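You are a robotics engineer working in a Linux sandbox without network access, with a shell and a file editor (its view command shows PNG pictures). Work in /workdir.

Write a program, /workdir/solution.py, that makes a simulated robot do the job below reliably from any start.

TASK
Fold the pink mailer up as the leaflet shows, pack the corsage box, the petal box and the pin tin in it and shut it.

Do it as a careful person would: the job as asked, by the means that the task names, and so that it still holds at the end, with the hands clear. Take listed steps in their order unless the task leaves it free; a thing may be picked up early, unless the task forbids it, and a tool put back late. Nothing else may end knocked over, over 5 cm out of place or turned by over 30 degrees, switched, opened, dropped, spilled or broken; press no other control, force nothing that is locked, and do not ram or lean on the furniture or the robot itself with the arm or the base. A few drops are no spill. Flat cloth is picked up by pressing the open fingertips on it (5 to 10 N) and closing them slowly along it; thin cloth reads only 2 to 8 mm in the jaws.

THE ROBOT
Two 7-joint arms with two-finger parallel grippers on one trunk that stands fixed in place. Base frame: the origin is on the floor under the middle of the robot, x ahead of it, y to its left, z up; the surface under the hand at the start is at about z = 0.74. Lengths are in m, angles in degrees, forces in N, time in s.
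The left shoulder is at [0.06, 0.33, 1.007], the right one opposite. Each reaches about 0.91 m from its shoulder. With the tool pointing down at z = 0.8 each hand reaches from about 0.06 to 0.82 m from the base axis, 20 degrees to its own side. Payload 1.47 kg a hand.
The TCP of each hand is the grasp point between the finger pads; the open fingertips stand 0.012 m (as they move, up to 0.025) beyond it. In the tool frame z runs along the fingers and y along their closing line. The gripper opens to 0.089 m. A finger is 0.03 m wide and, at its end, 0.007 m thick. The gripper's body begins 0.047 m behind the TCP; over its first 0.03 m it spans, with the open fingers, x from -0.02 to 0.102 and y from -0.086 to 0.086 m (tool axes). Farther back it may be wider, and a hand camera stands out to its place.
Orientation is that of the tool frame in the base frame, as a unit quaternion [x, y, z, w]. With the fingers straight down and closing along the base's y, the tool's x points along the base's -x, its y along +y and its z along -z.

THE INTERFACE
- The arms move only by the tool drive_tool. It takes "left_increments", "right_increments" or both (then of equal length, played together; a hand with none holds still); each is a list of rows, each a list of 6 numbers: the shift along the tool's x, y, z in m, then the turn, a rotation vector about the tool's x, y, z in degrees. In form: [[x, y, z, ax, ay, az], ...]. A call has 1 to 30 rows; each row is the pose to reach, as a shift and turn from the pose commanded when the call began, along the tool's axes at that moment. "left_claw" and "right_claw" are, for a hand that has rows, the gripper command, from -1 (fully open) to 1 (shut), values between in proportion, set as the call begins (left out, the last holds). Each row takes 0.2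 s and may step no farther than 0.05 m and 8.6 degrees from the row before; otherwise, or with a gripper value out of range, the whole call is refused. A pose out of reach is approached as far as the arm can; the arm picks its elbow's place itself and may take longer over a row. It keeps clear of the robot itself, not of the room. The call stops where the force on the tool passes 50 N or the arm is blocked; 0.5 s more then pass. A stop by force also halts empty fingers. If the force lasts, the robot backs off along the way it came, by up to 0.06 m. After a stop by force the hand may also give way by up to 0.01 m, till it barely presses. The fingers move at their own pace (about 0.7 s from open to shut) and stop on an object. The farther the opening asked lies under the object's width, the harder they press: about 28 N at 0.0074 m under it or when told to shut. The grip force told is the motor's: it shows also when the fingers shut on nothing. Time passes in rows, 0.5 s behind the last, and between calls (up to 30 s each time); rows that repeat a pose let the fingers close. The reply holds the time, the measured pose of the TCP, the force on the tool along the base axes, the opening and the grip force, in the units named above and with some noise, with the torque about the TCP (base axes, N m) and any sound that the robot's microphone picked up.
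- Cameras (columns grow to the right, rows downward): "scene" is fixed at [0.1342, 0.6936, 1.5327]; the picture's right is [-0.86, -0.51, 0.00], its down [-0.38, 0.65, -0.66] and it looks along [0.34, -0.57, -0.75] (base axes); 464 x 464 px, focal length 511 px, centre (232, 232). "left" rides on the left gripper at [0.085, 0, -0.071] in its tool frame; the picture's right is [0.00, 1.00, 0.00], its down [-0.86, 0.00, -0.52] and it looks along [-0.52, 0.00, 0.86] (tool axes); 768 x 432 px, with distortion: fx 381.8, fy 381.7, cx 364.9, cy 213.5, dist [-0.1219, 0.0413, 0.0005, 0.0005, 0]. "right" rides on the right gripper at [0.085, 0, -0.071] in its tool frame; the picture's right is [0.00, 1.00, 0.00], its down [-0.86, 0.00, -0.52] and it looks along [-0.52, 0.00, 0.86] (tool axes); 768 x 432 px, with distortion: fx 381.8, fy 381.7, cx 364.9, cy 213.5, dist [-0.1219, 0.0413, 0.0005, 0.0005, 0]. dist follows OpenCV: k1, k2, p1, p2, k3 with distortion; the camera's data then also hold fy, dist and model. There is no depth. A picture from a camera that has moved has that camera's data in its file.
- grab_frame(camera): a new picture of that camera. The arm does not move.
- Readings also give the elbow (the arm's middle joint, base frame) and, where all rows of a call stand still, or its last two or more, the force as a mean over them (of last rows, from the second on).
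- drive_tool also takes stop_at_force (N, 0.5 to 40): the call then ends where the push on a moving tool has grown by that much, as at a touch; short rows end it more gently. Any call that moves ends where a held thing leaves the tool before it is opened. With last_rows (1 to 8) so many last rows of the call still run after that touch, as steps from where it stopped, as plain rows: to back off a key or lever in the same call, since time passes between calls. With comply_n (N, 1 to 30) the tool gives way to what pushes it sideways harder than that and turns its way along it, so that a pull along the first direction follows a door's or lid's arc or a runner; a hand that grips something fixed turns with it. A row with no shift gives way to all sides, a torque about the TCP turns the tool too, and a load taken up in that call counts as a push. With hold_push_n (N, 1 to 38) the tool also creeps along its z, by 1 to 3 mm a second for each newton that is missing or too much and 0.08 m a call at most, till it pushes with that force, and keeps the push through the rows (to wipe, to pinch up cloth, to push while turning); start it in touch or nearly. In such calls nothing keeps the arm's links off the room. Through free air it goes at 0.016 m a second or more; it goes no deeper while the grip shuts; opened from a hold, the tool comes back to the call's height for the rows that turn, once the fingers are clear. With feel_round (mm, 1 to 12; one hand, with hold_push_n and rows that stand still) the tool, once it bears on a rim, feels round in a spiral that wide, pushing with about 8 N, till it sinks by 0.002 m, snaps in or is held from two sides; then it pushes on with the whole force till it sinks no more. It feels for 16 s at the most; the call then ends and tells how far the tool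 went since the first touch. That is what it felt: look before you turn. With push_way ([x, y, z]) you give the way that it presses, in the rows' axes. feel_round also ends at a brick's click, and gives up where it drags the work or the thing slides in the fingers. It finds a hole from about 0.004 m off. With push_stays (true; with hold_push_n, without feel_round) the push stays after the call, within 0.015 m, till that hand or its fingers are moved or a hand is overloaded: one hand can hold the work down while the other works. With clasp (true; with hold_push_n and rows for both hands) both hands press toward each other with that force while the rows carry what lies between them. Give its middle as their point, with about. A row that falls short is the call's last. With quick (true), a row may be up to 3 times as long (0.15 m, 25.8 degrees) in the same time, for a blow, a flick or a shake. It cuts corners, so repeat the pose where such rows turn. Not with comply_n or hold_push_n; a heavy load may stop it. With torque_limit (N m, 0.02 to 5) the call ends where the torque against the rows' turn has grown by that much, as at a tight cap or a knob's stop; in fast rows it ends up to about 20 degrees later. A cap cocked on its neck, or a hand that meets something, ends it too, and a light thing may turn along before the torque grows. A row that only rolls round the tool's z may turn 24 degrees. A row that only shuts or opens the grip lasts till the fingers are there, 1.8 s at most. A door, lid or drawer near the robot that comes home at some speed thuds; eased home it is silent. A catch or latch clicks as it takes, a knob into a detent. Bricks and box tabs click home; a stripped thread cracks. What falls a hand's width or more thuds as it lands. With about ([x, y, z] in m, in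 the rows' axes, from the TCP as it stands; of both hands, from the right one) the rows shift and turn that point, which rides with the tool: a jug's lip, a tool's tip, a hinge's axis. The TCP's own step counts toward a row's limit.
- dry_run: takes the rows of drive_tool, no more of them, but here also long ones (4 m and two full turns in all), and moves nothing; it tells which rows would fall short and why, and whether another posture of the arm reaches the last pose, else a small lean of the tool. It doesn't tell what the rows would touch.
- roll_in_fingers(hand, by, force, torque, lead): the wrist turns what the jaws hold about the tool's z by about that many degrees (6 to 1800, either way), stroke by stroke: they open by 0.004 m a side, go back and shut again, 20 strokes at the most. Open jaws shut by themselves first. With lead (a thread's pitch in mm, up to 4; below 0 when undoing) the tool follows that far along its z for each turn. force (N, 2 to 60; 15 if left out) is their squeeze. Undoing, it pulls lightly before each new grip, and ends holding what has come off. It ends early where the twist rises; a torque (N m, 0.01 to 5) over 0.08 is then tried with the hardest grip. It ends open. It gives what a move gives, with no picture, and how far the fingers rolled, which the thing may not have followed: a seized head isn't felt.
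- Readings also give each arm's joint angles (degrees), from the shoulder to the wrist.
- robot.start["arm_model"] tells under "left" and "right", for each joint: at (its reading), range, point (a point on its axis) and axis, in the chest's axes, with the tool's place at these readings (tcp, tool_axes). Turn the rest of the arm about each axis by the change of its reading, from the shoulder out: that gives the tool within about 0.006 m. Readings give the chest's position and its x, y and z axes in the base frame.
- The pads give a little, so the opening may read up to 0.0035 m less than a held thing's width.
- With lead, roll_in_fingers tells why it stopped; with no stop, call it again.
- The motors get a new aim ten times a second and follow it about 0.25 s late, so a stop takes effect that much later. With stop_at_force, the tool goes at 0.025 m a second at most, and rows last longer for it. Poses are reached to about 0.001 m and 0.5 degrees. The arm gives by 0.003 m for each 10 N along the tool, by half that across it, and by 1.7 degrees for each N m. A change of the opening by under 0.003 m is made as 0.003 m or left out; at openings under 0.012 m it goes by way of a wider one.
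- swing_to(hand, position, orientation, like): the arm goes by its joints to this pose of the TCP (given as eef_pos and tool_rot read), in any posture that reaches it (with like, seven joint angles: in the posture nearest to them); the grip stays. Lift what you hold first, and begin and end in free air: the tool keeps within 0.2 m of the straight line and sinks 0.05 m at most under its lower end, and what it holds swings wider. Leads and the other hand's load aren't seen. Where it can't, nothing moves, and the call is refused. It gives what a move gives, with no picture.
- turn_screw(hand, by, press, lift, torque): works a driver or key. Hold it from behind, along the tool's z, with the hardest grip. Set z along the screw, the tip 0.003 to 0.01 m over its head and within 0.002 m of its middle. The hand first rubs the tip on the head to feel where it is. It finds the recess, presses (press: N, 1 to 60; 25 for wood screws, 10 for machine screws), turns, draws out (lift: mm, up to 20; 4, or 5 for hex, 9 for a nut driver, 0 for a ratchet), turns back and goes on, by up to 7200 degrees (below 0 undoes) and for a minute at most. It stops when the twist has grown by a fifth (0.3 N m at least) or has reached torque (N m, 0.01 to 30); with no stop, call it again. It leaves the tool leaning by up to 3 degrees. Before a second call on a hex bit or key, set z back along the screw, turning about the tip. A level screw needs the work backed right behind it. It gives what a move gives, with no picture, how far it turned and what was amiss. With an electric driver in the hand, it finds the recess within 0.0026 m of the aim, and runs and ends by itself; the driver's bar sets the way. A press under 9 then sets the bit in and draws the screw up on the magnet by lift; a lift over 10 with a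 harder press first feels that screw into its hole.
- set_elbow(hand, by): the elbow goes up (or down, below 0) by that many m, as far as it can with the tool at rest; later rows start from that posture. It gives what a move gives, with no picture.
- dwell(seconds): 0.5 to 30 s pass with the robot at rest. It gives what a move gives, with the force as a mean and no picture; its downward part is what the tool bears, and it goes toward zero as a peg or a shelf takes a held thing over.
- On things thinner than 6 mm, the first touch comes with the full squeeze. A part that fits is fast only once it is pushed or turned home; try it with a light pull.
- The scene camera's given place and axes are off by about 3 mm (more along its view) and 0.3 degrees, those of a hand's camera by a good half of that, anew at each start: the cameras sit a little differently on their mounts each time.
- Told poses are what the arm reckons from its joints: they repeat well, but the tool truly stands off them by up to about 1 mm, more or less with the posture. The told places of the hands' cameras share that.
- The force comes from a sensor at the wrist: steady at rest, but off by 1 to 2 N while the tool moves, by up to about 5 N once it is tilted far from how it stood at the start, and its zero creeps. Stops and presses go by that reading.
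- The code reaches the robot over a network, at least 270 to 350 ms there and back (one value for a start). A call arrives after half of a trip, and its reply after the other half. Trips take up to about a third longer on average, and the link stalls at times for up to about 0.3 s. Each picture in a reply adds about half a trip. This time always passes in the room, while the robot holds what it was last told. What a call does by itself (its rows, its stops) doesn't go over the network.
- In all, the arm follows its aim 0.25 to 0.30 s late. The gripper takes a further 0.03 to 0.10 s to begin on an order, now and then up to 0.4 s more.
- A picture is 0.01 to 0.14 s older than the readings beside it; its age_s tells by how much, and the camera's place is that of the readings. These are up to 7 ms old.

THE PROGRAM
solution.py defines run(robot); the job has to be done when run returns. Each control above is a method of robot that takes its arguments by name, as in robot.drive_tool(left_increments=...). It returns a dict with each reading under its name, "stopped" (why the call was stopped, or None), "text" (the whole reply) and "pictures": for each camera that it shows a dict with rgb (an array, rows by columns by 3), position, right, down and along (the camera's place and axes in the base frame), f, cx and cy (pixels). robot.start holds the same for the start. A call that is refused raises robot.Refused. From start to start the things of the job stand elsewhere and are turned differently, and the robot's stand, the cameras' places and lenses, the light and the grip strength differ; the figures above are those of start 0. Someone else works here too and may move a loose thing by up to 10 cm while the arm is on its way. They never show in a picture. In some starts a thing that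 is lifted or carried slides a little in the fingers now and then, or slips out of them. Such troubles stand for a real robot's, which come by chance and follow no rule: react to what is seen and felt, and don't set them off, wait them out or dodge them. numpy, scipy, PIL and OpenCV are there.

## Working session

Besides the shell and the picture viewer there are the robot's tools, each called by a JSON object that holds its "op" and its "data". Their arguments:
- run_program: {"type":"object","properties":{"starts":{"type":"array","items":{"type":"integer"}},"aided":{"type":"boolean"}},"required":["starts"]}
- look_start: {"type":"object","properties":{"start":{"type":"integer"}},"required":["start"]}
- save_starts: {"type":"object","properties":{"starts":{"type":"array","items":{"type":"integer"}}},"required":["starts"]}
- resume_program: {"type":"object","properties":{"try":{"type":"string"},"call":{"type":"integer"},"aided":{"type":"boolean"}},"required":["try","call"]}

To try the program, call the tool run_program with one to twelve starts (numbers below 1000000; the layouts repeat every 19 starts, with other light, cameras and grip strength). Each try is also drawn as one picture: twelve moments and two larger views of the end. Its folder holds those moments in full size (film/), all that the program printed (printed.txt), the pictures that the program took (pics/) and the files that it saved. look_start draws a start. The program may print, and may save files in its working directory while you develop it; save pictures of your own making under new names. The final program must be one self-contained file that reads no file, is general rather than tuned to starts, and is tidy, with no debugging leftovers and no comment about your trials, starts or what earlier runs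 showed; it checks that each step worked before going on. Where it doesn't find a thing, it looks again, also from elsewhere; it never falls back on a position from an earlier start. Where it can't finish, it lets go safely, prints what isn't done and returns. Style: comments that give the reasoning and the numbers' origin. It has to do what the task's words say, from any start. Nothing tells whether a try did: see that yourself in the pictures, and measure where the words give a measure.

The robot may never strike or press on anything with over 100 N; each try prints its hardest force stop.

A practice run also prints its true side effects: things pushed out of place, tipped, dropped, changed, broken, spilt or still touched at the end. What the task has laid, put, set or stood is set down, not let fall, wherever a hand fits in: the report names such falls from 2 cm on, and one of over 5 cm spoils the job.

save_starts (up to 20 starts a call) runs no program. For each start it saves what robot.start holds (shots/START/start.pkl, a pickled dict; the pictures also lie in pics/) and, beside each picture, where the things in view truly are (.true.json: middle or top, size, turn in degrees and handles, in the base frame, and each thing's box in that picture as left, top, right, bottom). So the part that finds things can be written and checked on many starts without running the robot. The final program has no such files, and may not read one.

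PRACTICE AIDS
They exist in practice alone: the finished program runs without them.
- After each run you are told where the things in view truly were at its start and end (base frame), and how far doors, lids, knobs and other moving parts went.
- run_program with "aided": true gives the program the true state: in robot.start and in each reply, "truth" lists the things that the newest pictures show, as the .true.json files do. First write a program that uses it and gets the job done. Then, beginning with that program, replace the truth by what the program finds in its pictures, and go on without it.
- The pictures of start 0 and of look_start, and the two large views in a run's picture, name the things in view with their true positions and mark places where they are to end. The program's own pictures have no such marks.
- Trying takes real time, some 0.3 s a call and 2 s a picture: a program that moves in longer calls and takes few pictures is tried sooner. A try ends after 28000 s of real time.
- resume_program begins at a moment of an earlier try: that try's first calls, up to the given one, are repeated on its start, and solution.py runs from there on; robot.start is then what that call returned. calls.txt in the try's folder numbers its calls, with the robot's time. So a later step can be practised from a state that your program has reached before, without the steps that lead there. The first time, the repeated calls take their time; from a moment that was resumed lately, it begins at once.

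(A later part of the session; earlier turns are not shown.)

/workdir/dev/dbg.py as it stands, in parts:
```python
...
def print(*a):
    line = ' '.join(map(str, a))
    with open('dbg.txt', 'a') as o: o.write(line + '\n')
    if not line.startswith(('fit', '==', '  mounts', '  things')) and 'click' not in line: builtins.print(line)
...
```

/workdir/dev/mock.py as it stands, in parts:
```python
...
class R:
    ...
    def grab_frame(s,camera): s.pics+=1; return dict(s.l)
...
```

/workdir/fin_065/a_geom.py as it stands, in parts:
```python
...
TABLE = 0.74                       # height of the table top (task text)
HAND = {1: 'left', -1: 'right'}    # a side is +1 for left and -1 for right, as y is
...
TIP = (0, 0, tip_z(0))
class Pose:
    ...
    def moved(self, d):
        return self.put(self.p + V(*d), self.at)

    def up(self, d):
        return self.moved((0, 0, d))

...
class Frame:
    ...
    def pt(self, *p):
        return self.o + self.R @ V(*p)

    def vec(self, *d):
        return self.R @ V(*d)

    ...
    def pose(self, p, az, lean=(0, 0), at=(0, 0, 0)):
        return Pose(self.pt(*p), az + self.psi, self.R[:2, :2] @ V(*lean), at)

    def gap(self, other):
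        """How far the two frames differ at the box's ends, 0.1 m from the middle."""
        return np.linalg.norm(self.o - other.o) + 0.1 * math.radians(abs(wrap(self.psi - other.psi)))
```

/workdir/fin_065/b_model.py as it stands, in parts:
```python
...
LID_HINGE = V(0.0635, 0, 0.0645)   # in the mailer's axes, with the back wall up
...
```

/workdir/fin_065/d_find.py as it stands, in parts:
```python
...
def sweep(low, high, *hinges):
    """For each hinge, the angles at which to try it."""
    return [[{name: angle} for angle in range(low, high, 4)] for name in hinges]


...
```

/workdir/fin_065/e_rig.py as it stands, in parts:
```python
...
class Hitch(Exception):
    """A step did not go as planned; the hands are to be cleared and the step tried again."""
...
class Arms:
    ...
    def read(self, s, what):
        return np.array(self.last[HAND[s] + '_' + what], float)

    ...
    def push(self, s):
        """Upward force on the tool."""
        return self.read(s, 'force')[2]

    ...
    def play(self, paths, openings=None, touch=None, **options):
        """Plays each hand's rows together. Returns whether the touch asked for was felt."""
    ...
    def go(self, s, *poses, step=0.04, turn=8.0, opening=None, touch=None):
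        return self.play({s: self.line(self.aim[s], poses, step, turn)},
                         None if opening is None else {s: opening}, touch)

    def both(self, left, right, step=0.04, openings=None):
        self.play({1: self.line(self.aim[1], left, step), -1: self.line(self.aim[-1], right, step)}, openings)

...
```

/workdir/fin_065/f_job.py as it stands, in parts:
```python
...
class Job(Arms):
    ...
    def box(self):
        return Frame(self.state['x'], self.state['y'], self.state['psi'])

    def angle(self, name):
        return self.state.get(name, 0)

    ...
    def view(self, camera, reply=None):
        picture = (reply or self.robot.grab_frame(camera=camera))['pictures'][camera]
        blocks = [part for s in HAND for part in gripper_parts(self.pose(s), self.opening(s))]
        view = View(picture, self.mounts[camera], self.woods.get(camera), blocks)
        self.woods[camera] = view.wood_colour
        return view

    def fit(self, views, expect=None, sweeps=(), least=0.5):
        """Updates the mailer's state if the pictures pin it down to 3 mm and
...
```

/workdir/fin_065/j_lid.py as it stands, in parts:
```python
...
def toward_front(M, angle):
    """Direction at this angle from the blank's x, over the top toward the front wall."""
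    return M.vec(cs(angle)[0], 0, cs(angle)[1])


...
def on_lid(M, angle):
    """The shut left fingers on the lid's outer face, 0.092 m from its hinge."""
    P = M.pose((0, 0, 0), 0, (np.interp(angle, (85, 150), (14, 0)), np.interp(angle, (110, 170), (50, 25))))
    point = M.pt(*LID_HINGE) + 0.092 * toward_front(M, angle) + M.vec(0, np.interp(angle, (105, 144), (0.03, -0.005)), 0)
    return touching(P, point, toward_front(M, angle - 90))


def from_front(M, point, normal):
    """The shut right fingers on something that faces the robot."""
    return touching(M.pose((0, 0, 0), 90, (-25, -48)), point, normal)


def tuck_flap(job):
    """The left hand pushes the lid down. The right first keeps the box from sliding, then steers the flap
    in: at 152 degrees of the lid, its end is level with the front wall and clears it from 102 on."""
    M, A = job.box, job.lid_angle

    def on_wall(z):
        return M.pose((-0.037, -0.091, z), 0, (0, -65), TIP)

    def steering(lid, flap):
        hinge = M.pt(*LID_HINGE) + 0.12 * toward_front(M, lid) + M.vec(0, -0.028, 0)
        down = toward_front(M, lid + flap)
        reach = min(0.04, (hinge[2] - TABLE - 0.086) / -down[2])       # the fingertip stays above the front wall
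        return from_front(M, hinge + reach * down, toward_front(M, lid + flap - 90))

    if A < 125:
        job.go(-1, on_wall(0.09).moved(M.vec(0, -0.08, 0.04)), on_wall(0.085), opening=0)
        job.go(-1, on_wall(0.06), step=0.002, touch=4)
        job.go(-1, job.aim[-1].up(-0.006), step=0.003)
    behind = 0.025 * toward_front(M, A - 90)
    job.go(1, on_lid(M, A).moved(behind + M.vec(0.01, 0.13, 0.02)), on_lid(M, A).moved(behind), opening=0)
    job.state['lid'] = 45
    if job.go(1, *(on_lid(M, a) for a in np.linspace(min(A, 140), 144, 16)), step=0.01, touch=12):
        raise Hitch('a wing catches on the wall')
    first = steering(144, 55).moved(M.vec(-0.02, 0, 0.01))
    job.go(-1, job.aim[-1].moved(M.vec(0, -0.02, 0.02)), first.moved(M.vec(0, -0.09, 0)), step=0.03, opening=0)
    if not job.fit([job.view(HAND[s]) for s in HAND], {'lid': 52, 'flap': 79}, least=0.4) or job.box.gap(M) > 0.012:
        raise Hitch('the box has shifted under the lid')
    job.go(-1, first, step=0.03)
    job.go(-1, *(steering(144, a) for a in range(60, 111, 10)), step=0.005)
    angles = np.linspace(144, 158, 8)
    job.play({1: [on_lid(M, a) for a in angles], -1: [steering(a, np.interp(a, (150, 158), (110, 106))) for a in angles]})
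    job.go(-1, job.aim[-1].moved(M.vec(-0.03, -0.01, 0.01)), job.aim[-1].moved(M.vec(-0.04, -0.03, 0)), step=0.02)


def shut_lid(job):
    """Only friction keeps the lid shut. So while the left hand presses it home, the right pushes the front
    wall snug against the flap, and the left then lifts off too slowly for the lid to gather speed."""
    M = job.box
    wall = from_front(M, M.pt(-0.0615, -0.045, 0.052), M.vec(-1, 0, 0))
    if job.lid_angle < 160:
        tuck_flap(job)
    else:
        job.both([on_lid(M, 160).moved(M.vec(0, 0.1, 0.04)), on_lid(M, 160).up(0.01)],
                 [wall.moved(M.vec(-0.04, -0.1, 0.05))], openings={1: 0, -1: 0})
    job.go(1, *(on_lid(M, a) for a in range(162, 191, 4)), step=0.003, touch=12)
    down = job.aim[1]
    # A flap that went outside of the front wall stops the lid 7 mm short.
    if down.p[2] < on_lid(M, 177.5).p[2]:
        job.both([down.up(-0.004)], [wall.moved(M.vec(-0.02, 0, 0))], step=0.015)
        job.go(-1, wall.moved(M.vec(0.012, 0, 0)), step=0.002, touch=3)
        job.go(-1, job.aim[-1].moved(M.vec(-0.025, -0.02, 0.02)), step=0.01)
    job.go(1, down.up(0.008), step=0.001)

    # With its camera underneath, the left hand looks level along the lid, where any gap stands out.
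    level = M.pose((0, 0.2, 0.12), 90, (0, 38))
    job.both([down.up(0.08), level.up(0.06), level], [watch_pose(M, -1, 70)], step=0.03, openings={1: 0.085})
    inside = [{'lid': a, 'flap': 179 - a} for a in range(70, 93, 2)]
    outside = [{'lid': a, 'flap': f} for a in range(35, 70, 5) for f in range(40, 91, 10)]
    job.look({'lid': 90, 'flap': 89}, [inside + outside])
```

{"op": "run_program", "data": {"starts": [102,105], "aided": true}}

```text
start 102: the program ran to its end; ended at 674 s after 334 calls; force stops 0; side effects: none; picture: runs/066_start102/film.png
truly, at the start (base frame, m): pink mailer middle [0.369, 0.181, 0.741], turned -90.0 degrees; corsage box middle [0.267, -0.149, 0.756], turned 84.0 degrees; pink mailer inside top [0.373, 0.181, 0.743], turned -90.0 degrees; petal box middle [0.351, -0.158, 0.755], turned 84.0 degrees; pin tin middle [0.436, -0.167, 0.754], turned 84.0 degrees; order board middle [0.351, -0.158, 0.743], turned 84.0 degrees; pink mailer right inner wall middle [0.369, -0.023, 0.741], turned to 0.0 degrees (shut 90.0, open 0.0); pink mailer right wall top middle [0.369, 0.011, 0.741], turned to 0.0 degrees (shut 90.0, open 0.0); pink mailer right back ear middle [0.461, 0.053, 0.741], turned to 0.0 degrees (shut 90.0, open 0.0); pink mailer right outer wall middle [0.369, 0.046, 0.741], turned to 0.0 degrees (shut 90.0, open 0.0); pink mailer back wall middle [0.463, 0.181, 0.741], turned to -0.0 degrees (shut 90.0, open 0.0); pink mailer left back ear middle [0.462, 0.308, 0.741], turned to 0.0 degrees (shut 90.0, open 0.0); pink mailer left outer wall middle [0.37, 0.316, 0.741], turned to 0.0 degrees (shut 90.0, open 0.0); pink mailer right lid wing middle [0.555, 0.065, 0.741], turned to 0.0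 degrees (shut 90.0, open 0.0); pink mailer front wall middle [0.277, 0.181, 0.741], turned to 0.0 degrees (shut 90.0, open 0.0); pink mailer left wall top middle [0.37, 0.351, 0.741], turned to 0.0 degrees (shut 90.0, open 0.0)
truly, at the end (base frame, m): pink mailer middle [0.446, 0.209, 0.741], turned -86.0 degrees; pink mailer left wall top middle [0.439, 0.309, 0.804], turned to 93.6 degrees (shut 90.0, open 0.0); pink mailer left outer wall middle [0.439, 0.313, 0.773], turned to 89.6 degrees (shut 90.0, open 0.0); pink mailer left lid wing middle [0.44, 0.301, 0.779], turned to 90.8 degrees (shut 90.0, open 0.0); pink mailer left inner wall middle [0.439, 0.305, 0.773], turned to 85.8 degrees (shut 90.0, open 0.0); pink mailer lid middle [0.447, 0.209, 0.802], turned to 91.5 degrees (shut 90.0, open 0.0); pink mailer right wall top middle [0.453, 0.109, 0.804], turned to 90.5 degrees (shut 90.0, open 0.0); pink mailer back wall middle [0.507, 0.213, 0.773], turned to 90.7 degrees (shut 90.0, open 0.0); pink mailer right outer wall middle [0.453, 0.106, 0.773], turned to 89.6 degrees (shut 90.0, open 0.0); pink mailer tuck flap middle [0.387, 0.205, 0.772], turned to 88.1 degrees (shut 90.0, open 0.0); pink mailer front wall middle [0.384, 0.205, 0.773], turned to 89.7 degrees (shut 90.0, open 0.0); pink mailer right inner wall middle [0.453, 0.113, 0.773], turned to 88.8 degrees (shut 90.0, open 0.0); pink mailer right lid wing middle [0.453, 0.123, 0.779], turned to 103.2 degrees (shut 90.0, open 0.0); order board middle [0.351, -0.158, 0.743], turned 84.0 degrees; mailer leaflet middle [0.84, 0.329, 0.873], turned -107.0 degrees
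truly, parts that move: pink mailer right inner wall turns from 90 (shut) to 0 (open) degrees: 0 at the start, 0 to 108 on the way, 88.8 at the end; pink mailer right wall top turns from 90 (shut) to 0 (open) degrees: 0 at the start, 0 to 98.8 on the way, 90.5 at the end; pink mailer right back ear turns from 90 (shut) to 0 (open) degrees: 0 at the start, -78.8 to 157.2 on the way, 89.6 at the end; pink mailer right outer wall turns from 90 (shut) to 0 (open) degrees: 0 at the start, 0 to 90.4 on the way, 89.6 at the end; pink mailer back wall turns from 90 (shut) to 0 (open) degrees: -0 at the start, -0.1 to 163 on the way, 90.7 at the end; pink mailer left back ear turns from 90 (shut) to 0 (open) degrees: 0 at the start, -78.8 to 159 on the way, 89.6 at the end; pink mailer left outer wall turns from 90 (shut) to 0 (open) degrees: 0 at the start, 0 to 90.4 on the way, 89.6 at the end; pink mailer right lid wing turns from 90 (shut) to 0 (open) degrees: 0 at the start, 0 to 172 on the way, 103.2 at the end
  #184 roll_side: stopped in row 3 (left hand): the held thing left the tool; the commanded pose is now the measured one
  #299 fold_wing: stopped in row 3 (left hand): the held thing left the tool; the commanded pose is now the measured one
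The mailer is folded, packed and shut.

start 105: the program ran to its end; ended at 813 s after 387 calls; force stops 0; side effects: none; picture: runs/066_start105/film.png
truly, at the start (base frame, m): pink mailer middle [0.427, 0.19, 0.741], turned -58.0 degrees; corsage box middle [0.413, -0.169, 0.756], turned 106.0 degrees; pink mailer inside top [0.43, 0.192, 0.743], turned -58.0 degrees; petal box middle [0.495, -0.146, 0.755], turned 106.0 degrees; pin tin middle [0.576, -0.123, 0.754], turned 106.0 degrees; pink mailer back wall middle [0.506, 0.239, 0.741], turned to -0.0 degrees (shut 90.0, open 0.0); pink mailer right back ear middle [0.572, 0.13, 0.741], turned to 0.0 degrees (shut 90.0, open 0.0); pink mailer lid middle [0.584, 0.287, 0.741], turned to -0.0 degrees (shut 90.0, open 0.0); pink mailer right outer wall middle [0.498, 0.075, 0.741], turned to 0.0 degrees (shut 90.0, open 0.0); pink mailer left back ear middle [0.438, 0.346, 0.741], turned to 0.0 degrees (shut 90.0, open 0.0); pink mailer right lid wing middle [0.645, 0.189, 0.741], turned to 0.0 degrees (shut 90.0, open 0.0); pink mailer front wall middle [0.348, 0.141, 0.741], turned to 0.0 degrees (shut 90.0, open 0.0); pink mailer left outer wall middle [0.356, 0.304, 0.741], turned to 0.0 degrees (shut 90.0, open 0.0); pink mailer right wall top middle [0.516, 0.045, 0.741], turned to 0.0 degrees (shut 90.0, open 0.0); pink mailer left lid wing middle [0.524, 0.385, 0.741], turned to 0.0 degrees (shut 90.0, open 0.0); pink mailer left wall top middle [0.337, 0.334, 0.741], turned to 0.0 degrees (shut 90.0, open 0.0)
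truly, at the end (base frame, m): pink mailer left wall top middle [0.435, 0.309, 0.804], turned to 92.6 degrees (shut 90.0, open 0.0); pink mailer left outer wall middle [0.434, 0.313, 0.773], turned to 89.6 degrees (shut 90.0, open 0.0); pink mailer left lid wing middle [0.436, 0.301, 0.779], turned to 90.9 degrees (shut 90.0, open 0.0); pink mailer left inner wall middle [0.435, 0.306, 0.773], turned to 86.8 degrees (shut 90.0, open 0.0); pink mailer right wall top middle [0.454, 0.11, 0.804], turned to 92.3 degrees (shut 90.0, open 0.0); pink mailer lid middle [0.445, 0.21, 0.802], turned to 91.5 degrees (shut 90.0, open 0.0); pink mailer back wall middle [0.505, 0.216, 0.773], turned to 90.7 degrees (shut 90.0, open 0.0); pink mailer right outer wall middle [0.454, 0.107, 0.773], turned to 89.6 degrees (shut 90.0, open 0.0); pink mailer tuck flap middle [0.386, 0.204, 0.772], turned to 88.1 degrees (shut 90.0, open 0.0); pink mailer front wall middle [0.383, 0.204, 0.773], turned to 89.7 degrees (shut 90.0, open 0.0); pink mailer right inner wall middle [0.454, 0.114, 0.773], turned to 87.0 degrees (shut 90.0, open 0.0); pink mailer right lid wing middle [0.453, 0.124, 0.779], turned to 103.2 degrees (shut 90.0, open 0.0); order board middle [0.495, -0.146, 0.743], turned 106.0 degrees
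truly, parts that move: pink mailer back wall turns from 90 (shut) to 0 (open) degrees: -0 at the start, -0.3 to 163.3 on the way, 90.7 at the end; pink mailer right back ear turns from 90 (shut) to 0 (open) degrees: 0 at the start, -42.1 to 157.3 on the way, 89.6 at the end; pink mailer lid turns from 90 (shut) to 0 (open) degrees: -0 at the start, -78 to 91.5 on the way, 91.5 at the end; pink mailer right outer wall turns from 90 (shut) to 0 (open) degrees: 0 at the start, -0.6 to 90.4 on the way, 89.6 at the end; pink mailer left back ear turns from 90 (shut) to 0 (open) degrees: 0 at the start, -78.8 to 158 on the way, 89.5 at the end; pink mailer right lid wing turns from 90 (shut) to 0 (open) degrees: 0 at the start, 0 to 172 on the way, 103.2 at the end; pink mailer front wall turns from 90 (shut) to 0 (open) degrees: 0 at the start, 0 to 160.9 on the way, 89.7 at the end; pink mailer left outer wall turns from 90 (shut) to 0 (open) degrees: 0 at the start, 0 to 90.4 on the way, 89.6 at the end
lifting the front wall: the fingers did not find the front wall; looking again
  #58 relocate: right hand out of reach, approached as far as the arm can: row 1
  #60 relocate: right hand out of reach, approached as far as the arm can: row 1
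  #61 relocate: the right forearm leant on something, up to 45 N
  #61 relocate: hardest press of base, trunk or arm so far: 42 N
lifting the front wall: stopped in row 2 (right hand): the arm was blocked (forearm on something outside); the commanded pose is now the measured one; looking again
  #63 clear: right hand out of reach, approached as far as the arm can: row 1
  #65 clear: right hand out of reach, approached as far as the arm can: row 1
The mailer is folded, packed and shut.
```

```bash
cd /workdir && t(){ awk -v a=$2 -v b=$3 '/^#/{n=substr($1,2)+0} n>=a&&n<=b' runs/$1/trace.txt | sed -E 's/\| q .*//; s/ (L|R)(BE|FE|O|T|I)=[0-9-]+//g' | cut -c1-190; }; t 066_start102 312 334; tail -8 runs/066_start102/dbg.txt | cut -c1-160
cat > solution.py <<'E'
import numpy as np
def run(robot):
    s = robot.start
    for h in ('left','right'): print(h, np.round(s[h+'_eef_pos'],4), np.round(s[h+'_force'],1))
    print([l for l in s['text'].split('\n') if l.startswith(('stopped','heard'))])
    T={}
    for c in ('scene','left','right'):
        r = robot.grab_frame(camera=c)
        for t in r.get('truth',[]): T[t['name']]=t
    print('; '.join('%s %s %s' % (n.replace('pink mailer ',''), np.round(t['centre'],4).tolist(), t.get('now', t.get('yaw'))) for n,t in T.items() if any(k in n for k in ('lid','flap','box','tin','front wall')) or n=='pink mailer'))
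E
```

```text
#314 t=621 tuck_flap:1717 | l [-19, 232, 331] F[-1, 2, 0] w70.4 | r [-39, -113, 96] F[1, 0, 1] w0.0 | back=90 front=90 lid=-12 LW=91 flap=79 RW=104 
#315 t=624 tuck_flap:1718 | l [-18, 232, 331] F[0, 2, -1] w70.4 | r [-39, -114, 81] F[1, -1, 1] w0.0 | back=90 front=90 lid=-12 LW=91 flap=79 RW=104 
#316 t=626 tuck_flap:1719 | l [-19, 231, 331] F[0, 2, 0] w70.4 | r [-39, -113, 81] F[-2, -2, 12] w0.0 | back=90 front=90 lid=-12 LW=91 flap=79 RW=104 
#317 t=630 tuck_flap:1721 | l [130, 45, 160] F[0, 2, -1] w0.0 | r [-39, -113, 81] F[-1, -1, 11] w0.0 | back=90 front=90 lid=-12 LW=91 flap=79 RW=104 
#318 t=637 tuck_flap:1723 | l [-4, 8, 149] F[1, 2, 1] w0.0 | r [-39, -113, 81] F[-1, -1, 11] w0.0 | back=90 front=90 lid=52 LW=91 flap=78 RW=103 
#319 t=641 tuck_flap:1726 | l [-2, 8, 149] F[1, 1, 1] w0.0 | r [-105, -135, 159] F[0, 0, 0] w0.0 | back=91 front=90 lid=51 LW=91 flap=78 RW=103 
#322 t=644 tuck_flap:1729 | l [-1, 8, 149] F[1, 1, 1] w0.0 | r [-103, -44, 158] F[1, 0, 0] w0.0 | back=91 front=90 lid=50 LW=91 flap=78 RW=103 
#323 t=648 tuck_flap:1730 | l [-3, 7, 149] F[1, 1, 0] w0.0 | r [-68, -44, 114] F[0, -1, 1] w0.0 | back=91 front=90 lid=51 LW=91 flap=110 RW=103 
#324 t=650 tuck_flap:1732 | l [-19, 5, 130] F[2, 1, 2] w0.0 | r [-74, -43, 101] F[-1, 0, 0] w0.0 | back=91 front=90 lid=65 LW=91 flap=104 RW=103 
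#325 t=652 tuck_flap:1733 | l [-18, 5, 130] F[0, 1, 2] w0.0 | r [-116, -69, 101] F[0, 0, 0] w0.0 | back=91 front=90 lid=66 LW=91 flap=104 RW=103 
#326 t=657 shut_lid:1746 | l [-27, 4, 86] F[-1, 1, 3] w0.0 | r [-115, -69, 102] F[0, 0, 0] w0.0 | back=91 front=89 lid=92 LW=91 flap=88 RW=103 
#327 t=658 shut_lid:1750 | l [-27, 4, 86] F[-1, 1, 10] w0.0 | r [-106, -57, 67] F[0, 0, 0] w0.0 | back=91 front=89 lid=92 LW=91 flap=88 RW=103 
#328 t=662 shut_lid:1751 | l [-27, 4, 86] F[0, 1, 3] w0.0 | r [-84, -59, 66] F[0, 0, 0] w0.0 | back=91 front=90 lid=92 LW=91 flap=88 RW=103 
#329 t=664 shut_lid:1752 | l [-27, 4, 86] F[0, 1, 3] w0.0 | r [-110, -77, 87] F[0, 0, 0] w0.0 | back=91 front=90 lid=92 LW=91 flap=88 RW=103 
#330 t=667 shut_lid:1753 | l [-27, 4, 97] F[0, 1, 0] w0.0 | r [-110, -76, 86] F[0, 0, 0] w0.0 | back=91 front=90 lid=92 LW=91 flap=88 RW=103 
#331 t=671 shut_lid:1757 | l [18, 196, 123] F[0, 2, 0] w84.8 | r [-40, -241, 210] F[1, -1, 0] w0.0 | back=91 front=90 lid=92 LW=91 flap=88 RW=103 
#332 t=673 swing:818 | l [18, 196, 123] F[0, 2, 0] w84.8 | r [-40, -241, 210] F[1, 0, 1] w0.0 | back=91 front=90 lid=92 LW=91 flap=88 RW=103 
fit #279 q=0.94 n=300 err -1.0 -1.8 -0.3 LT 90/94 LI 90/86
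  #299 fold_wing: stopped in row 3 (left hand): the held thing left the tool; the commanded pose is now the measured one
fit #313 q=0.91 n=563 err -0.7 -1.8 -0.9 flap 121/79 LT 90/94 LI 90/86 LW 81/91 RW 107/104
== shut_lid #313 t=614
== tuck_flap #313 t=614
fit #321 q=0.84 n=230 err -0.9 -1.6 0.7 LT 90/94 LI 90/86 LW 81/91
fit #334 q=0.97 n=495 err -1.7 -2.6 -0.9 lid 90/92 flap 89/88 LT 90/94 LI 90/86 LW 81/91
The mailer is folded, packed and shut.
```

{"op": "resume_program", "data": {"try": "065_start102", "call": 326, "aided": true}}

```text
start 102: the program ran to its end; ended at 662 s after 3 calls; force stops 0; side effects: mailer lid is still touched; picture: runs/067_start102/film.png
truly, at the start (base frame, m): pink mailer middle [0.369, 0.181, 0.741], turned -90.0 degrees; corsage box middle [0.267, -0.149, 0.756], turned 84.0 degrees; pink mailer inside top [0.373, 0.181, 0.743], turned -90.0 degrees; petal box middle [0.351, -0.158, 0.755], turned 84.0 degrees; pin tin middle [0.436, -0.167, 0.754], turned 84.0 degrees; order board middle [0.351, -0.158, 0.743], turned 84.0 degrees; pink mailer right inner wall middle [0.369, -0.023, 0.741], turned to 0.0 degrees (shut 90.0, open 0.0); pink mailer right wall top middle [0.369, 0.011, 0.741], turned to 0.0 degrees (shut 90.0, open 0.0); pink mailer right back ear middle [0.461, 0.053, 0.741], turned to 0.0 degrees (shut 90.0, open 0.0); pink mailer right outer wall middle [0.369, 0.046, 0.741], turned to 0.0 degrees (shut 90.0, open 0.0); pink mailer back wall middle [0.463, 0.181, 0.741], turned to -0.0 degrees (shut 90.0, open 0.0); pink mailer left back ear middle [0.462, 0.308, 0.741], turned to 0.0 degrees (shut 90.0, open 0.0); pink mailer left outer wall middle [0.37, 0.316, 0.741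], turned to 0.0 degrees (shut 90.0, open 0.0); pink mailer right lid wing middle [0.555, 0.065, 0.741], turned to 0.0 degrees (shut 90.0, open 0.0); pink mailer front wall middle [0.277, 0.181, 0.741], turned to 0.0 degrees (shut 90.0, open 0.0); pink mailer left wall top middle [0.37, 0.351, 0.741], turned to 0.0 degrees (shut 90.0, open 0.0)
truly, at the end (base frame, m): pink mailer middle [0.449, 0.211, 0.742], turned -86.0 degrees; petal box middle [0.446, 0.263, 0.752], turned -178.0 degrees; pin tin middle [0.44, 0.216, 0.752], turned 88.0 degrees; pink mailer lid middle [0.456, 0.211, 0.832], turned to 61.8 degrees (shut 90.0, open 0.0); pink mailer tuck flap middle [0.395, 0.207, 0.832], turned to 101.0 degrees (shut 90.0, open 0.0); pink mailer left lid wing middle [0.439, 0.303, 0.811], turned to 88.4 degrees (shut 90.0, open 0.0); pink mailer right front ear middle [0.42, 0.109, 0.773], turned to 89.5 degrees (shut 90.0, open 0.0); pink mailer right lid wing middle [0.45, 0.124, 0.812], turned to 103.2 degrees (shut 90.0, open 0.0); pink mailer front wall middle [0.387, 0.207, 0.773], turned to 87.4 degrees (shut 90.0, open 0.0); pink mailer left wall top middle [0.443, 0.311, 0.804], turned to 93.5 degrees (shut 90.0, open 0.0); pink mailer right wall top middle [0.456, 0.111, 0.804], turned to 92.3 degrees (shut 90.0, open 0.0); pink mailer back wall middle [0.51, 0.214, 0.773], turned to 91.2 degrees (shut 90.0, open 0.0); pink mailer left inner wall middle [0.443, 0.307, 0.773], turned to 85.9 degrees (shut 90.0, open 0.0); pink mailer right inner wall middle [0.455, 0.114, 0.773], turned to 87.0 degrees (shut 90.0, open 0.0); pink mailer right outer wall middle [0.456, 0.107, 0.773], turned to 89.6 degrees (shut 90.0, open 0.0); pink mailer left front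 ear middle [0.408, 0.308, 0.773], turned to 89.5 degrees (shut 90.0, open 0.0)
truly, parts that move: pink mailer right inner wall turns from 90 (shut) to 0 (open) degrees: 0 at the start, 0 to 109.4 on the way, 87 at the end; pink mailer right wall top turns from 90 (shut) to 0 (open) degrees: 0 at the start, 0 to 98.9 on the way, 92.3 at the end; pink mailer right back ear turns from 90 (shut) to 0 (open) degrees: 0 at the start, -40.9 to 158.6 on the way, 89.6 at the end; pink mailer right outer wall turns from 90 (shut) to 0 (open) degrees: 0 at the start, -0.5 to 90.4 on the way, 89.6 at the end; pink mailer back wall turns from 90 (shut) to 0 (open) degrees: -0 at the start, -0 to 163 on the way, 91.2 at the end; pink mailer left back ear turns from 90 (shut) to 0 (open) degrees: 0 at the start, -78.8 to 159.6 on the way, 89.5 at the end; pink mailer left outer wall turns from 90 (shut) to 0 (open) degrees: 0 at the start, 0 to 90.4 on the way, 89.6 at the end; pink mailer right lid wing turns from 90 (shut) to 0 (open) degrees: 0 at the start, 0 to 172 on the way, 103.2 at the end
left [0.4323 0.2144 0.8752] [ 3.4 -0.3 11.2]
right [0.336  0.1329 0.8414] [ 0.5 -0.5  0.5]
[]
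pink mailer [0.449, 0.211, 0.742] -86.0; petal box [0.446, 0.263, 0.752] -178.0; pin tin [0.44, 0.216, 0.752] 88.0; lid [0.456, 0.211, 0.832] 61.8; tuck flap [0.395, 0.207, 0.832] 101.0; left lid wing [0.439, 0.303, 0.811] 88.4; right lid wing [0.45, 0.124, 0.812] 103.2; front wall [0.387, 0.207, 0.773] 87.4
```

{"op": "resume_program", "data": {"try": "065_start102", "call": 324, "aided": true}}

```text
start 102: the program ran to its end; ended at 658 s after 3 calls; force stops 0; side effects: mailer lid is still touched; mailer flap is still touched; picture: runs/068_start102/film.png
truly, at the start (base frame, m): pink mailer middle [0.369, 0.181, 0.741], turned -90.0 degrees; corsage box middle [0.267, -0.149, 0.756], turned 84.0 degrees; pink mailer inside top [0.373, 0.181, 0.743], turned -90.0 degrees; petal box middle [0.351, -0.158, 0.755], turned 84.0 degrees; pin tin middle [0.436, -0.167, 0.754], turned 84.0 degrees; order board middle [0.351, -0.158, 0.743], turned 84.0 degrees; pink mailer right inner wall middle [0.369, -0.023, 0.741], turned to 0.0 degrees (shut 90.0, open 0.0); pink mailer right wall top middle [0.369, 0.011, 0.741], turned to 0.0 degrees (shut 90.0, open 0.0); pink mailer right back ear middle [0.461, 0.053, 0.741], turned to 0.0 degrees (shut 90.0, open 0.0); pink mailer right outer wall middle [0.369, 0.046, 0.741], turned to 0.0 degrees (shut 90.0, open 0.0); pink mailer back wall middle [0.463, 0.181, 0.741], turned to -0.0 degrees (shut 90.0, open 0.0); pink mailer left back ear middle [0.462, 0.308, 0.741], turned to 0.0 degrees (shut 90.0, open 0.0); pink mailer left outer wall middle [0.37, 0.316, 0.741], turned to 0.0 degrees (shut 90.0, open 0.0); pink mailer right lid wing middle [0.555, 0.065, 0.741], turned to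 0.0 degrees (shut 90.0, open 0.0); pink mailer front wall middle [0.277, 0.181, 0.741], turned to 0.0 degrees (shut 90.0, open 0.0); pink mailer left wall top middle [0.37, 0.351, 0.741], turned to 0.0 degrees (shut 90.0, open 0.0)
truly, at the end (base frame, m): pink mailer middle [0.45, 0.209, 0.741], turned -88.0 degrees; petal box middle [0.447, 0.261, 0.752], turned -179.0 degrees; pin tin middle [0.44, 0.215, 0.751], turned 86.0 degrees; pink mailer tuck flap middle [0.404, 0.208, 0.85], turned to 106.9 degrees (shut 90.0, open 0.0); pink mailer lid middle [0.462, 0.21, 0.841], turned to 51.8 degrees (shut 90.0, open 0.0); pink mailer right lid wing middle [0.451, 0.123, 0.823], turned to 103.2 degrees (shut 90.0, open 0.0); pink mailer front wall middle [0.388, 0.207, 0.773], turned to 89.8 degrees (shut 90.0, open 0.0); pink mailer right wall top middle [0.453, 0.109, 0.804], turned to 92.3 degrees (shut 90.0, open 0.0); pink mailer left lid wing middle [0.443, 0.302, 0.822], turned to 88.1 degrees (shut 90.0, open 0.0); pink mailer right inner wall middle [0.453, 0.113, 0.773], turned to 87.0 degrees (shut 90.0, open 0.0); pink mailer right outer wall middle [0.454, 0.106, 0.773], turned to 89.6 degrees (shut 90.0, open 0.0); pink mailer left wall top middle [0.446, 0.31, 0.804], turned to 93.5 degrees (shut 90.0, open 0.0); pink mailer back wall middle [0.51, 0.212, 0.773], turned to 91.2 degrees (shut 90.0, open 0.0); pink mailer left inner wall middle [0.446, 0.306, 0.773], turned to 85.9 degrees (shut 90.0, open 0.0); pink mailer left outer wall middle [0.446, 0.313, 0.773], turned to 89.6 degrees (shut 90.0, open 0.0); order board middle [0.351, -0.158, 0.743], turned 84.0 degrees
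truly, parts that move: pink mailer right inner wall turns from 90 (shut) to 0 (open) degrees: 0 at the start, 0 to 109.4 on the way, 87 at the end; pink mailer right wall top turns from 90 (shut) to 0 (open) degrees: 0 at the start, 0 to 98.9 on the way, 92.3 at the end; pink mailer right back ear turns from 90 (shut) to 0 (open) degrees: 0 at the start, -40.9 to 158.6 on the way, 89.6 at the end; pink mailer right outer wall turns from 90 (shut) to 0 (open) degrees: 0 at the start, -0.5 to 90.4 on the way, 89.6 at the end; pink mailer back wall turns from 90 (shut) to 0 (open) degrees: -0 at the start, -0 to 163 on the way, 91.2 at the end; pink mailer left back ear turns from 90 (shut) to 0 (open) degrees: 0 at the start, -78.8 to 159.6 on the way, 89.5 at the end; pink mailer left outer wall turns from 90 (shut) to 0 (open) degrees: 0 at the start, 0 to 90.4 on the way, 89.6 at the end; pink mailer right lid wing turns from 90 (shut) to 0 (open) degrees: 0 at the start, 0 to 172 on the way, 103.2 at the end
left [0.4448 0.217  0.8893] [0.8 1.1 0.3]
right [0.3812 0.162  0.8534] [-0.8 -0.9  1. ]
[]
pink mailer [0.45, 0.209, 0.741] -88.0; petal box [0.447, 0.261, 0.752] -179.0; pin tin [0.44, 0.215, 0.751] 86.0; tuck flap [0.404, 0.208, 0.85] 106.9; lid [0.462, 0.21, 0.841] 51.8; right lid wing [0.451, 0.123, 0.823] 103.2; front wall [0.388, 0.207, 0.773] 89.8; left lid wing [0.443, 0.302, 0.822] 88.1
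```

```bash
cd /workdir && for r in runs/059_* runs/062_* runs/063_* runs/064_* runs/066_*; do [ -f $r/trace.txt ] || continue; echo -n "${r#runs/} "; grep tuck_flap $r/trace.txt | grep '^#' | tail -6 | head -5 | python -c "
import sys,re
o=[]
for l in sys.stdin:
    m=re.search(r'l \[(.*?)\] F\[(.*?)\].*r \[(.*?)\] F\[(.*?)\]',l); g=lambda k:(re.search(' '+k+r'=(-?\d+)',l) or [0,'?'])[1]
    o.append('lx%s rx%s L%s f%s'%(m[1].split(',')[0],m[3].split(',')[0],g('lid'),g('flap')))
print(' | '.join(o), end=' ')
"; grep -A1 '== tuck_flap' $r/dbg.txt | tail -1 | cut -d' ' -f5-8; done
```

```text
059_start1 lx128 rx-39 L-11 f77 | lx-3 rx-38 L51 f77 | lx0 rx-103 L50 f77 | lx-2 rx-67 L51 f110 | lx-18 rx-74 L65 f104 err -0.1 0.9 0.1
059_start2 lx134 rx-34 L-14 f77 | lx8 rx-34 L47 f77 | lx14 rx-94 L45 f77 | lx8 rx-63 L47 f115 | lx-7 rx-71 L62 f109 err 0.2 0.2 -0.7
059_start4 lx131 rx-38 L-13 f77 | lx-3 rx-37 L50 f77 | lx1 rx-102 L49 f77 | lx0 rx-66 L50 f112 | lx-16 rx-72 L65 f106 err -1.7 1.9 0.2
059_start5 lx131 rx-37 L-13 f79 | lx-3 rx-37 L51 f78 | lx1 rx-102 L50 f78 | lx-1 rx-66 L50 f112 | lx-16 rx-72 L64 f106 err -0.4 1.0 0.3
059_start6 lx102 rx-36 L3 f78 | lx7 rx-35 L48 f78 | lx13 rx-93 L46 f78 | lx7 rx-63 L48 f115 | lx-7 rx-71 L63 f110 left hand out of
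059_start8 lx123 rx-37 L-8 f77 | lx-3 rx-36 L50 f77 | lx1 rx-101 L49 f77 | lx-1 rx-64 L50 f112 | lx-16 rx-72 L64 f107 err -0.0 -1.3 0.3
062_start10 lx-4 rx-36 L51 f76 | lx0 rx-102 L50 f76 | lx0 rx-102 L50 f76 | lx-2 rx-67 L51 f111 | lx-17 rx-73 L65 f105 err -0.2 0.1 0.1
062_start14  062_start23 lx-3 rx-39 L51 f76 | lx1 rx-103 L49 f76 | lx2 rx-101 L49 f76 | lx-1 rx-67 L50 f111 | lx-16 rx-74 L65 f104 err -0.9 0.6 1.1
062_start9 lx-5 rx-37 L52 f77 | lx0 rx-101 L50 f77 | lx0 rx-100 L50 f77 | lx-3 rx-67 L51 f111 | lx-18 rx-73 L66 f104 err -0.6 0.9 -0.0
063_start11 lx-3 rx-39 L52 f77 | lx1 rx-105 L50 f77 | lx2 rx-101 L50 f77 | lx-2 rx-68 L51 f111 | lx-17 rx-74 L65 f105 err -0.7 0.0 1.2
063_start12 lx-4 rx-37 L51 f78 | lx0 rx-101 L50 f78 | lx0 rx-102 L50 f78 | lx0 rx-64 L51 f113 | lx-16 rx-72 L64 f106 err -0.1 -0.7 -0.4
063_start14 lx-2 rx-37 L50 f82 | lx1 rx-102 L49 f82 | lx2 rx-101 L49 f82 | lx2 rx-61 L49 f115 | lx-12 rx-69 L63 f110 err 0.4 -0.1 -0.3
063_start42 lx-4 rx-38 L51 f76 | lx-1 rx-103 L50 f76 | lx0 rx-102 L50 f76 | lx-1 rx-66 L51 f111 | lx-17 rx-73 L65 f106 err -1.1 -0.7 -0.5
064_start15 lx0 rx-35 L50 f78 | lx4 rx-100 L48 f78 | lx5 rx-99 L48 f77 | lx3 rx-63 L49 f115 | lx-12 rx-72 L63 f108 err 0.8 0.2 0.1
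064_start16 lx-4 rx-36 L51 f78 | lx1 rx-102 L50 f77 | lx2 rx-101 L49 f77 | lx0 rx-66 L50 f112 | lx-17 rx-73 L65 f106 err 0.2 -0.1 0.6
064_start18 lx-4 rx-39 L51 f77 | lx1 rx-103 L50 f77 | lx2 rx-101 L50 f77 | lx-1 rx-66 L50 f112 | lx-17 rx-74 L65 f104 err -0.5 0.6 1.1
064_start26 lx-1 rx-35 L50 f78 | lx2 rx-103 L50 f78 | lx3 rx-101 L49 f78 | lx1 rx-64 L50 f114 | lx-15 rx-72 L65 f106 err 0.1 2.1 -0.3
064_start33 lx-3 rx-37 L51 f77 | lx0 rx-104 L50 f77 | lx1 rx-102 L50 f77 | lx-2 rx-66 L51 f112 | lx-17 rx-73 L65 f105 err 0.7 0.4 0.1
064_start57 lx-3 rx-38 L51 f77 | lx3 rx-103 L49 f77 | lx4 rx-100 L49 f77 | lx1 rx-65 L50 f114 | lx-14 rx-73 L65 f107 err 0.2 0.7 0.5
066_start102 lx-4 rx-39 L52 f78 | lx-2 rx-105 L51 f78 | lx-1 rx-103 L50 f78 | lx-3 rx-68 L51 f110 | lx-19 rx-74 L65 f104 err -0.9 -1.6 0.7
066_start105 lx-2 rx-37 L51 f77 | lx0 rx-102 L50 f77 | lx1 rx-101 L49 f77 | lx-1 rx-65 L50 f112 | lx-17 rx-73 L65 f106 err 0.3 -0.1 0.3
```

```bash
cd /workdir && cat /tmp/ed.py | head -12; python - <<'E'
p='fin/j_lid.py'
s=open(p).read()
a=s.index("def tuck_flap(job):"); b=s.index("def shut_lid(job):")
new='''def tuck_flap(job):
    """The left hand pushes the lid down. The right first keeps the box from sliding, then steers the flap
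    in: at 152 degrees of the lid, its end is level with the front wall and clears it from 102 on."""
    M, A = job.box, job.lid_angle

    def on_wall(z):
        return M.pose((-0.037, -0.091, z), 0, (0, -65), TIP)

    def steering(lid, flap):
        hinge = M.pt(*LID_HINGE) + 0.12 * toward_front(M, lid) + M.vec(0, -0.028, 0)
        down = toward_front(M, lid + flap)
        reach = min(0.04, (hinge[2] - TABLE - 0.086) / -down[2])       # the fingertip stays above the front wall
        return from_front(M, hinge + reach * down, toward_front(M, lid + flap - 90))

    def before_flap(y):
        return steering(144, 55).moved(M.vec(-0.02, y, 0.01))

    def look(away, expect, sweeps=()):
        job.go(-1, job.aim[-1].moved(M.vec(*away)), before_flap(-0.09), step=0.03, opening=0)
        if not job.fit([job.view(HAND[s]) for s in HAND], expect, sweeps, least=0.4) or job.box.gap(M) > 0.015:
            raise Hitch('the box has shifted under the lid')
        return job.box

    if A < 125:
        job.go(-1, on_wall(0.09).moved(M.vec(0, -0.08, 0.04)), on_wall(0.085), opening=0)
        job.go(-1, on_wall(0.06), step=0.002, touch=4)
        job.go(-1, job.aim[-1].up(-0.006), step=0.003)
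    behind = 0.025 * toward_front(M, A - 90)
    job.go(1, on_lid(M, A).moved(behind + M.vec(0.01, 0.13, 0.02)), on_lid(M, A).moved(behind), opening=0)
    job.state['lid'] = 45
    if job.go(1, *(on_lid(M, a) for a in np.linspace(min(A, 140), 144, 16)), step=0.01, touch=12):
        raise Hitch('a wing catches on the wall')
    M = look((0, -0.02, 0.02), {'lid': 52, 'flap': min(79, job.angle('flap'))})

    # The light box yields to the finger by some 3 degrees of the flap. Each new try steers it farther.
    for flap in FLAPS:
        job.both([on_lid(M, 144)], [before_flap(0)], step=0.03)
        job.go(-1, *(steering(144, a) for a in np.linspace(60, flap, 6)), step=0.005)
        angles = np.linspace(144, 158, 8)
        job.play({1: [on_lid(M, a) for a in angles],
                  -1: [steering(a, np.interp(a, (150, 158), (flap, flap - 4))) for a in angles]})
        M = look((-0.035, -0.015, 0.01), {'lid': 66, 'flap': 103}, sweep(59, 108, 'flap'))
        # Outside of the wall the flap springs back to 79 degrees; on top of it, it props up the lid.
        if job.angle('flap') > 93 and job.push(1) < 7:
            return
    raise Hitch('the flap does not go in')


'''
s=s[:a]+new+s[b:]
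s=s.replace('''    M = job.box
    wall = from_front(M, M.pt(-0.0615, -0.045, 0.052), M.vec(-1, 0, 0))
    if job.lid_angle < 160:
        tuck_flap(job)
    else:
        job.both([on_lid(M, 160).moved(M.vec(0, 0.1, 0.04)), on_lid(M, 160).up(0.01)],
                 [wall.moved(M.vec(-0.04, -0.1, 0.05))], openings={1: 0, -1: 0})
''','''    tucked = job.lid_angle >= 160
    if not tucked:
        tuck_flap(job)
    M = job.box
    wall = from_front(M, M.pt(-0.0615, -0.045, 0.052), M.vec(-1, 0, 0))
    job.both([on_lid(M, 160).moved(M.vec(0, 0.1, 0.04)), on_lid(M, 160).up(0.01)] if tucked else [job.aim[1]],
             [wall.moved(M.vec(-0.04, -0.06, 0.04))], openings={1: 0, -1: 0})
''')
s=s.replace("FLAPS","(114, 118, 122, 126)")
open(p,'w').write(s)
E
python mk.py resume=066_start102:313:close_box && sed -i 's/for flap in (114, 118, 122, 126)/for flap in (96, 104, 107, 110, 114)/' solution.py; grep -n "for flap in" solution.py
```

```text
def sub(p, a, b):
    p='/workdir/'+(p if '/' in p else [f for f in __import__('glob').glob('fin/'+p+'_*.py')][0])
    s=open(p).read(); assert s.count(a)>=1, (p,a); open(p,'w').write(s.replace(a,b))
1933 lines
1737:    for flap in (96, 104, 107, 110, 114):
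```

{"op": "resume_program", "data": {"try": "066_start102", "call": 313, "aided": true}}

```text
start 102: the program ran to its end; ended at 785 s after 87 calls; force stops 0; side effects: none; picture: runs/069_start102/film.png
truly, at the start (base frame, m): pink mailer middle [0.369, 0.181, 0.741], turned -90.0 degrees; corsage box middle [0.267, -0.149, 0.756], turned 84.0 degrees; pink mailer inside top [0.373, 0.181, 0.743], turned -90.0 degrees; petal box middle [0.351, -0.158, 0.755], turned 84.0 degrees; pin tin middle [0.436, -0.167, 0.754], turned 84.0 degrees; order board middle [0.351, -0.158, 0.743], turned 84.0 degrees; pink mailer right inner wall middle [0.369, -0.023, 0.741], turned to 0.0 degrees (shut 90.0, open 0.0); pink mailer right wall top middle [0.369, 0.011, 0.741], turned to 0.0 degrees (shut 90.0, open 0.0); pink mailer right back ear middle [0.461, 0.053, 0.741], turned to 0.0 degrees (shut 90.0, open 0.0); pink mailer right outer wall middle [0.369, 0.046, 0.741], turned to 0.0 degrees (shut 90.0, open 0.0); pink mailer back wall middle [0.463, 0.181, 0.741], turned to -0.0 degrees (shut 90.0, open 0.0); pink mailer left back ear middle [0.462, 0.308, 0.741], turned to 0.0 degrees (shut 90.0, open 0.0); pink mailer left outer wall middle [0.37, 0.316, 0.741], turned to 0.0 degrees (shut 90.0, open 0.0); pink mailer right lid wing middle [0.555, 0.065, 0.741], turned to 0.0 degrees (shut 90.0, open 0.0); pink mailer front wall middle [0.277, 0.181, 0.741], turned to 0.0 degrees (shut 90.0, open 0.0); pink mailer left wall top middle [0.37, 0.351, 0.741], turned to 0.0 degrees (shut 90.0, open 0.0)
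truly, at the end (base frame, m): pink mailer middle [0.481, 0.227, 0.741], turned -63.0 degrees; corsage box middle [0.503, 0.177, 0.753], turned -153.0 degrees; pink mailer inside top [0.484, 0.229, 0.743], turned -63.0 degrees; petal box middle [0.461, 0.282, 0.752], turned -156.0 degrees; pin tin middle [0.471, 0.228, 0.751], turned 109.0 degrees; pink mailer left lid wing middle [0.441, 0.31, 0.836], turned to 90.6 degrees (shut 90.0, open 0.0); pink mailer left wall top middle [0.435, 0.316, 0.804], turned to 93.5 degrees (shut 90.0, open 0.0); pink mailer right lid wing middle [0.524, 0.151, 0.836], turned to 102.9 degrees (shut 90.0, open 0.0); pink mailer tuck flap middle [0.444, 0.208, 0.882], turned to 78.2 degrees (shut 90.0, open 0.0); pink mailer left outer wall middle [0.433, 0.319, 0.773], turned to 89.6 degrees (shut 90.0, open 0.0); pink mailer right wall top middle [0.527, 0.138, 0.805], turned to 90.4 degrees (shut 90.0, open 0.0); pink mailer left inner wall middle [0.437, 0.313, 0.773], turned to 85.9 degrees (shut 90.0, open 0.0); pink mailer lid middle [0.5, 0.237, 0.85], turned to 39.0 degrees (shut 90.0, open 0.0); pink mailer right outer wall middle [0.528, 0.135, 0.773], turned to 89.6 degrees (shut 90.0, open 0.0); pink mailer front wall middle [0.426, 0.199, 0.773], turned to 89.5 degrees (shut 90.0, open 0.0); pink mailer back wall middle [0.535, 0.255, 0.773], turned to 91.2 degrees (shut 90.0, open 0.0)
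truly, parts that move: pink mailer right inner wall turns from 90 (shut) to 0 (open) degrees: 0 at the start, 0 to 108 on the way, 88.9 at the end; pink mailer right wall top turns from 90 (shut) to 0 (open) degrees: 0 at the start, 0 to 98.8 on the way, 90.4 at the end; pink mailer right back ear turns from 90 (shut) to 0 (open) degrees: 0 at the start, -40.1 to 157.2 on the way, 89.8 at the end; pink mailer right outer wall turns from 90 (shut) to 0 (open) degrees: 0 at the start, 0 to 90.4 on the way, 89.6 at the end; pink mailer back wall turns from 90 (shut) to 0 (open) degrees: -0 at the start, -0.1 to 163 on the way, 91.2 at the end; pink mailer left back ear turns from 90 (shut) to 0 (open) degrees: 0 at the start, -78.8 to 159 on the way, 89.5 at the end; pink mailer left outer wall turns from 90 (shut) to 0 (open) degrees: 0 at the start, 0 to 90.4 on the way, 89.6 at the end; pink mailer right lid wing turns from 90 (shut) to 0 (open) degrees: 0 at the start, 0 to 172 on the way, 102.9 at the end
shutting the lid: the box has shifted under the lid; looking again
shutting the lid: the box has shifted under the lid; looking again
done
```

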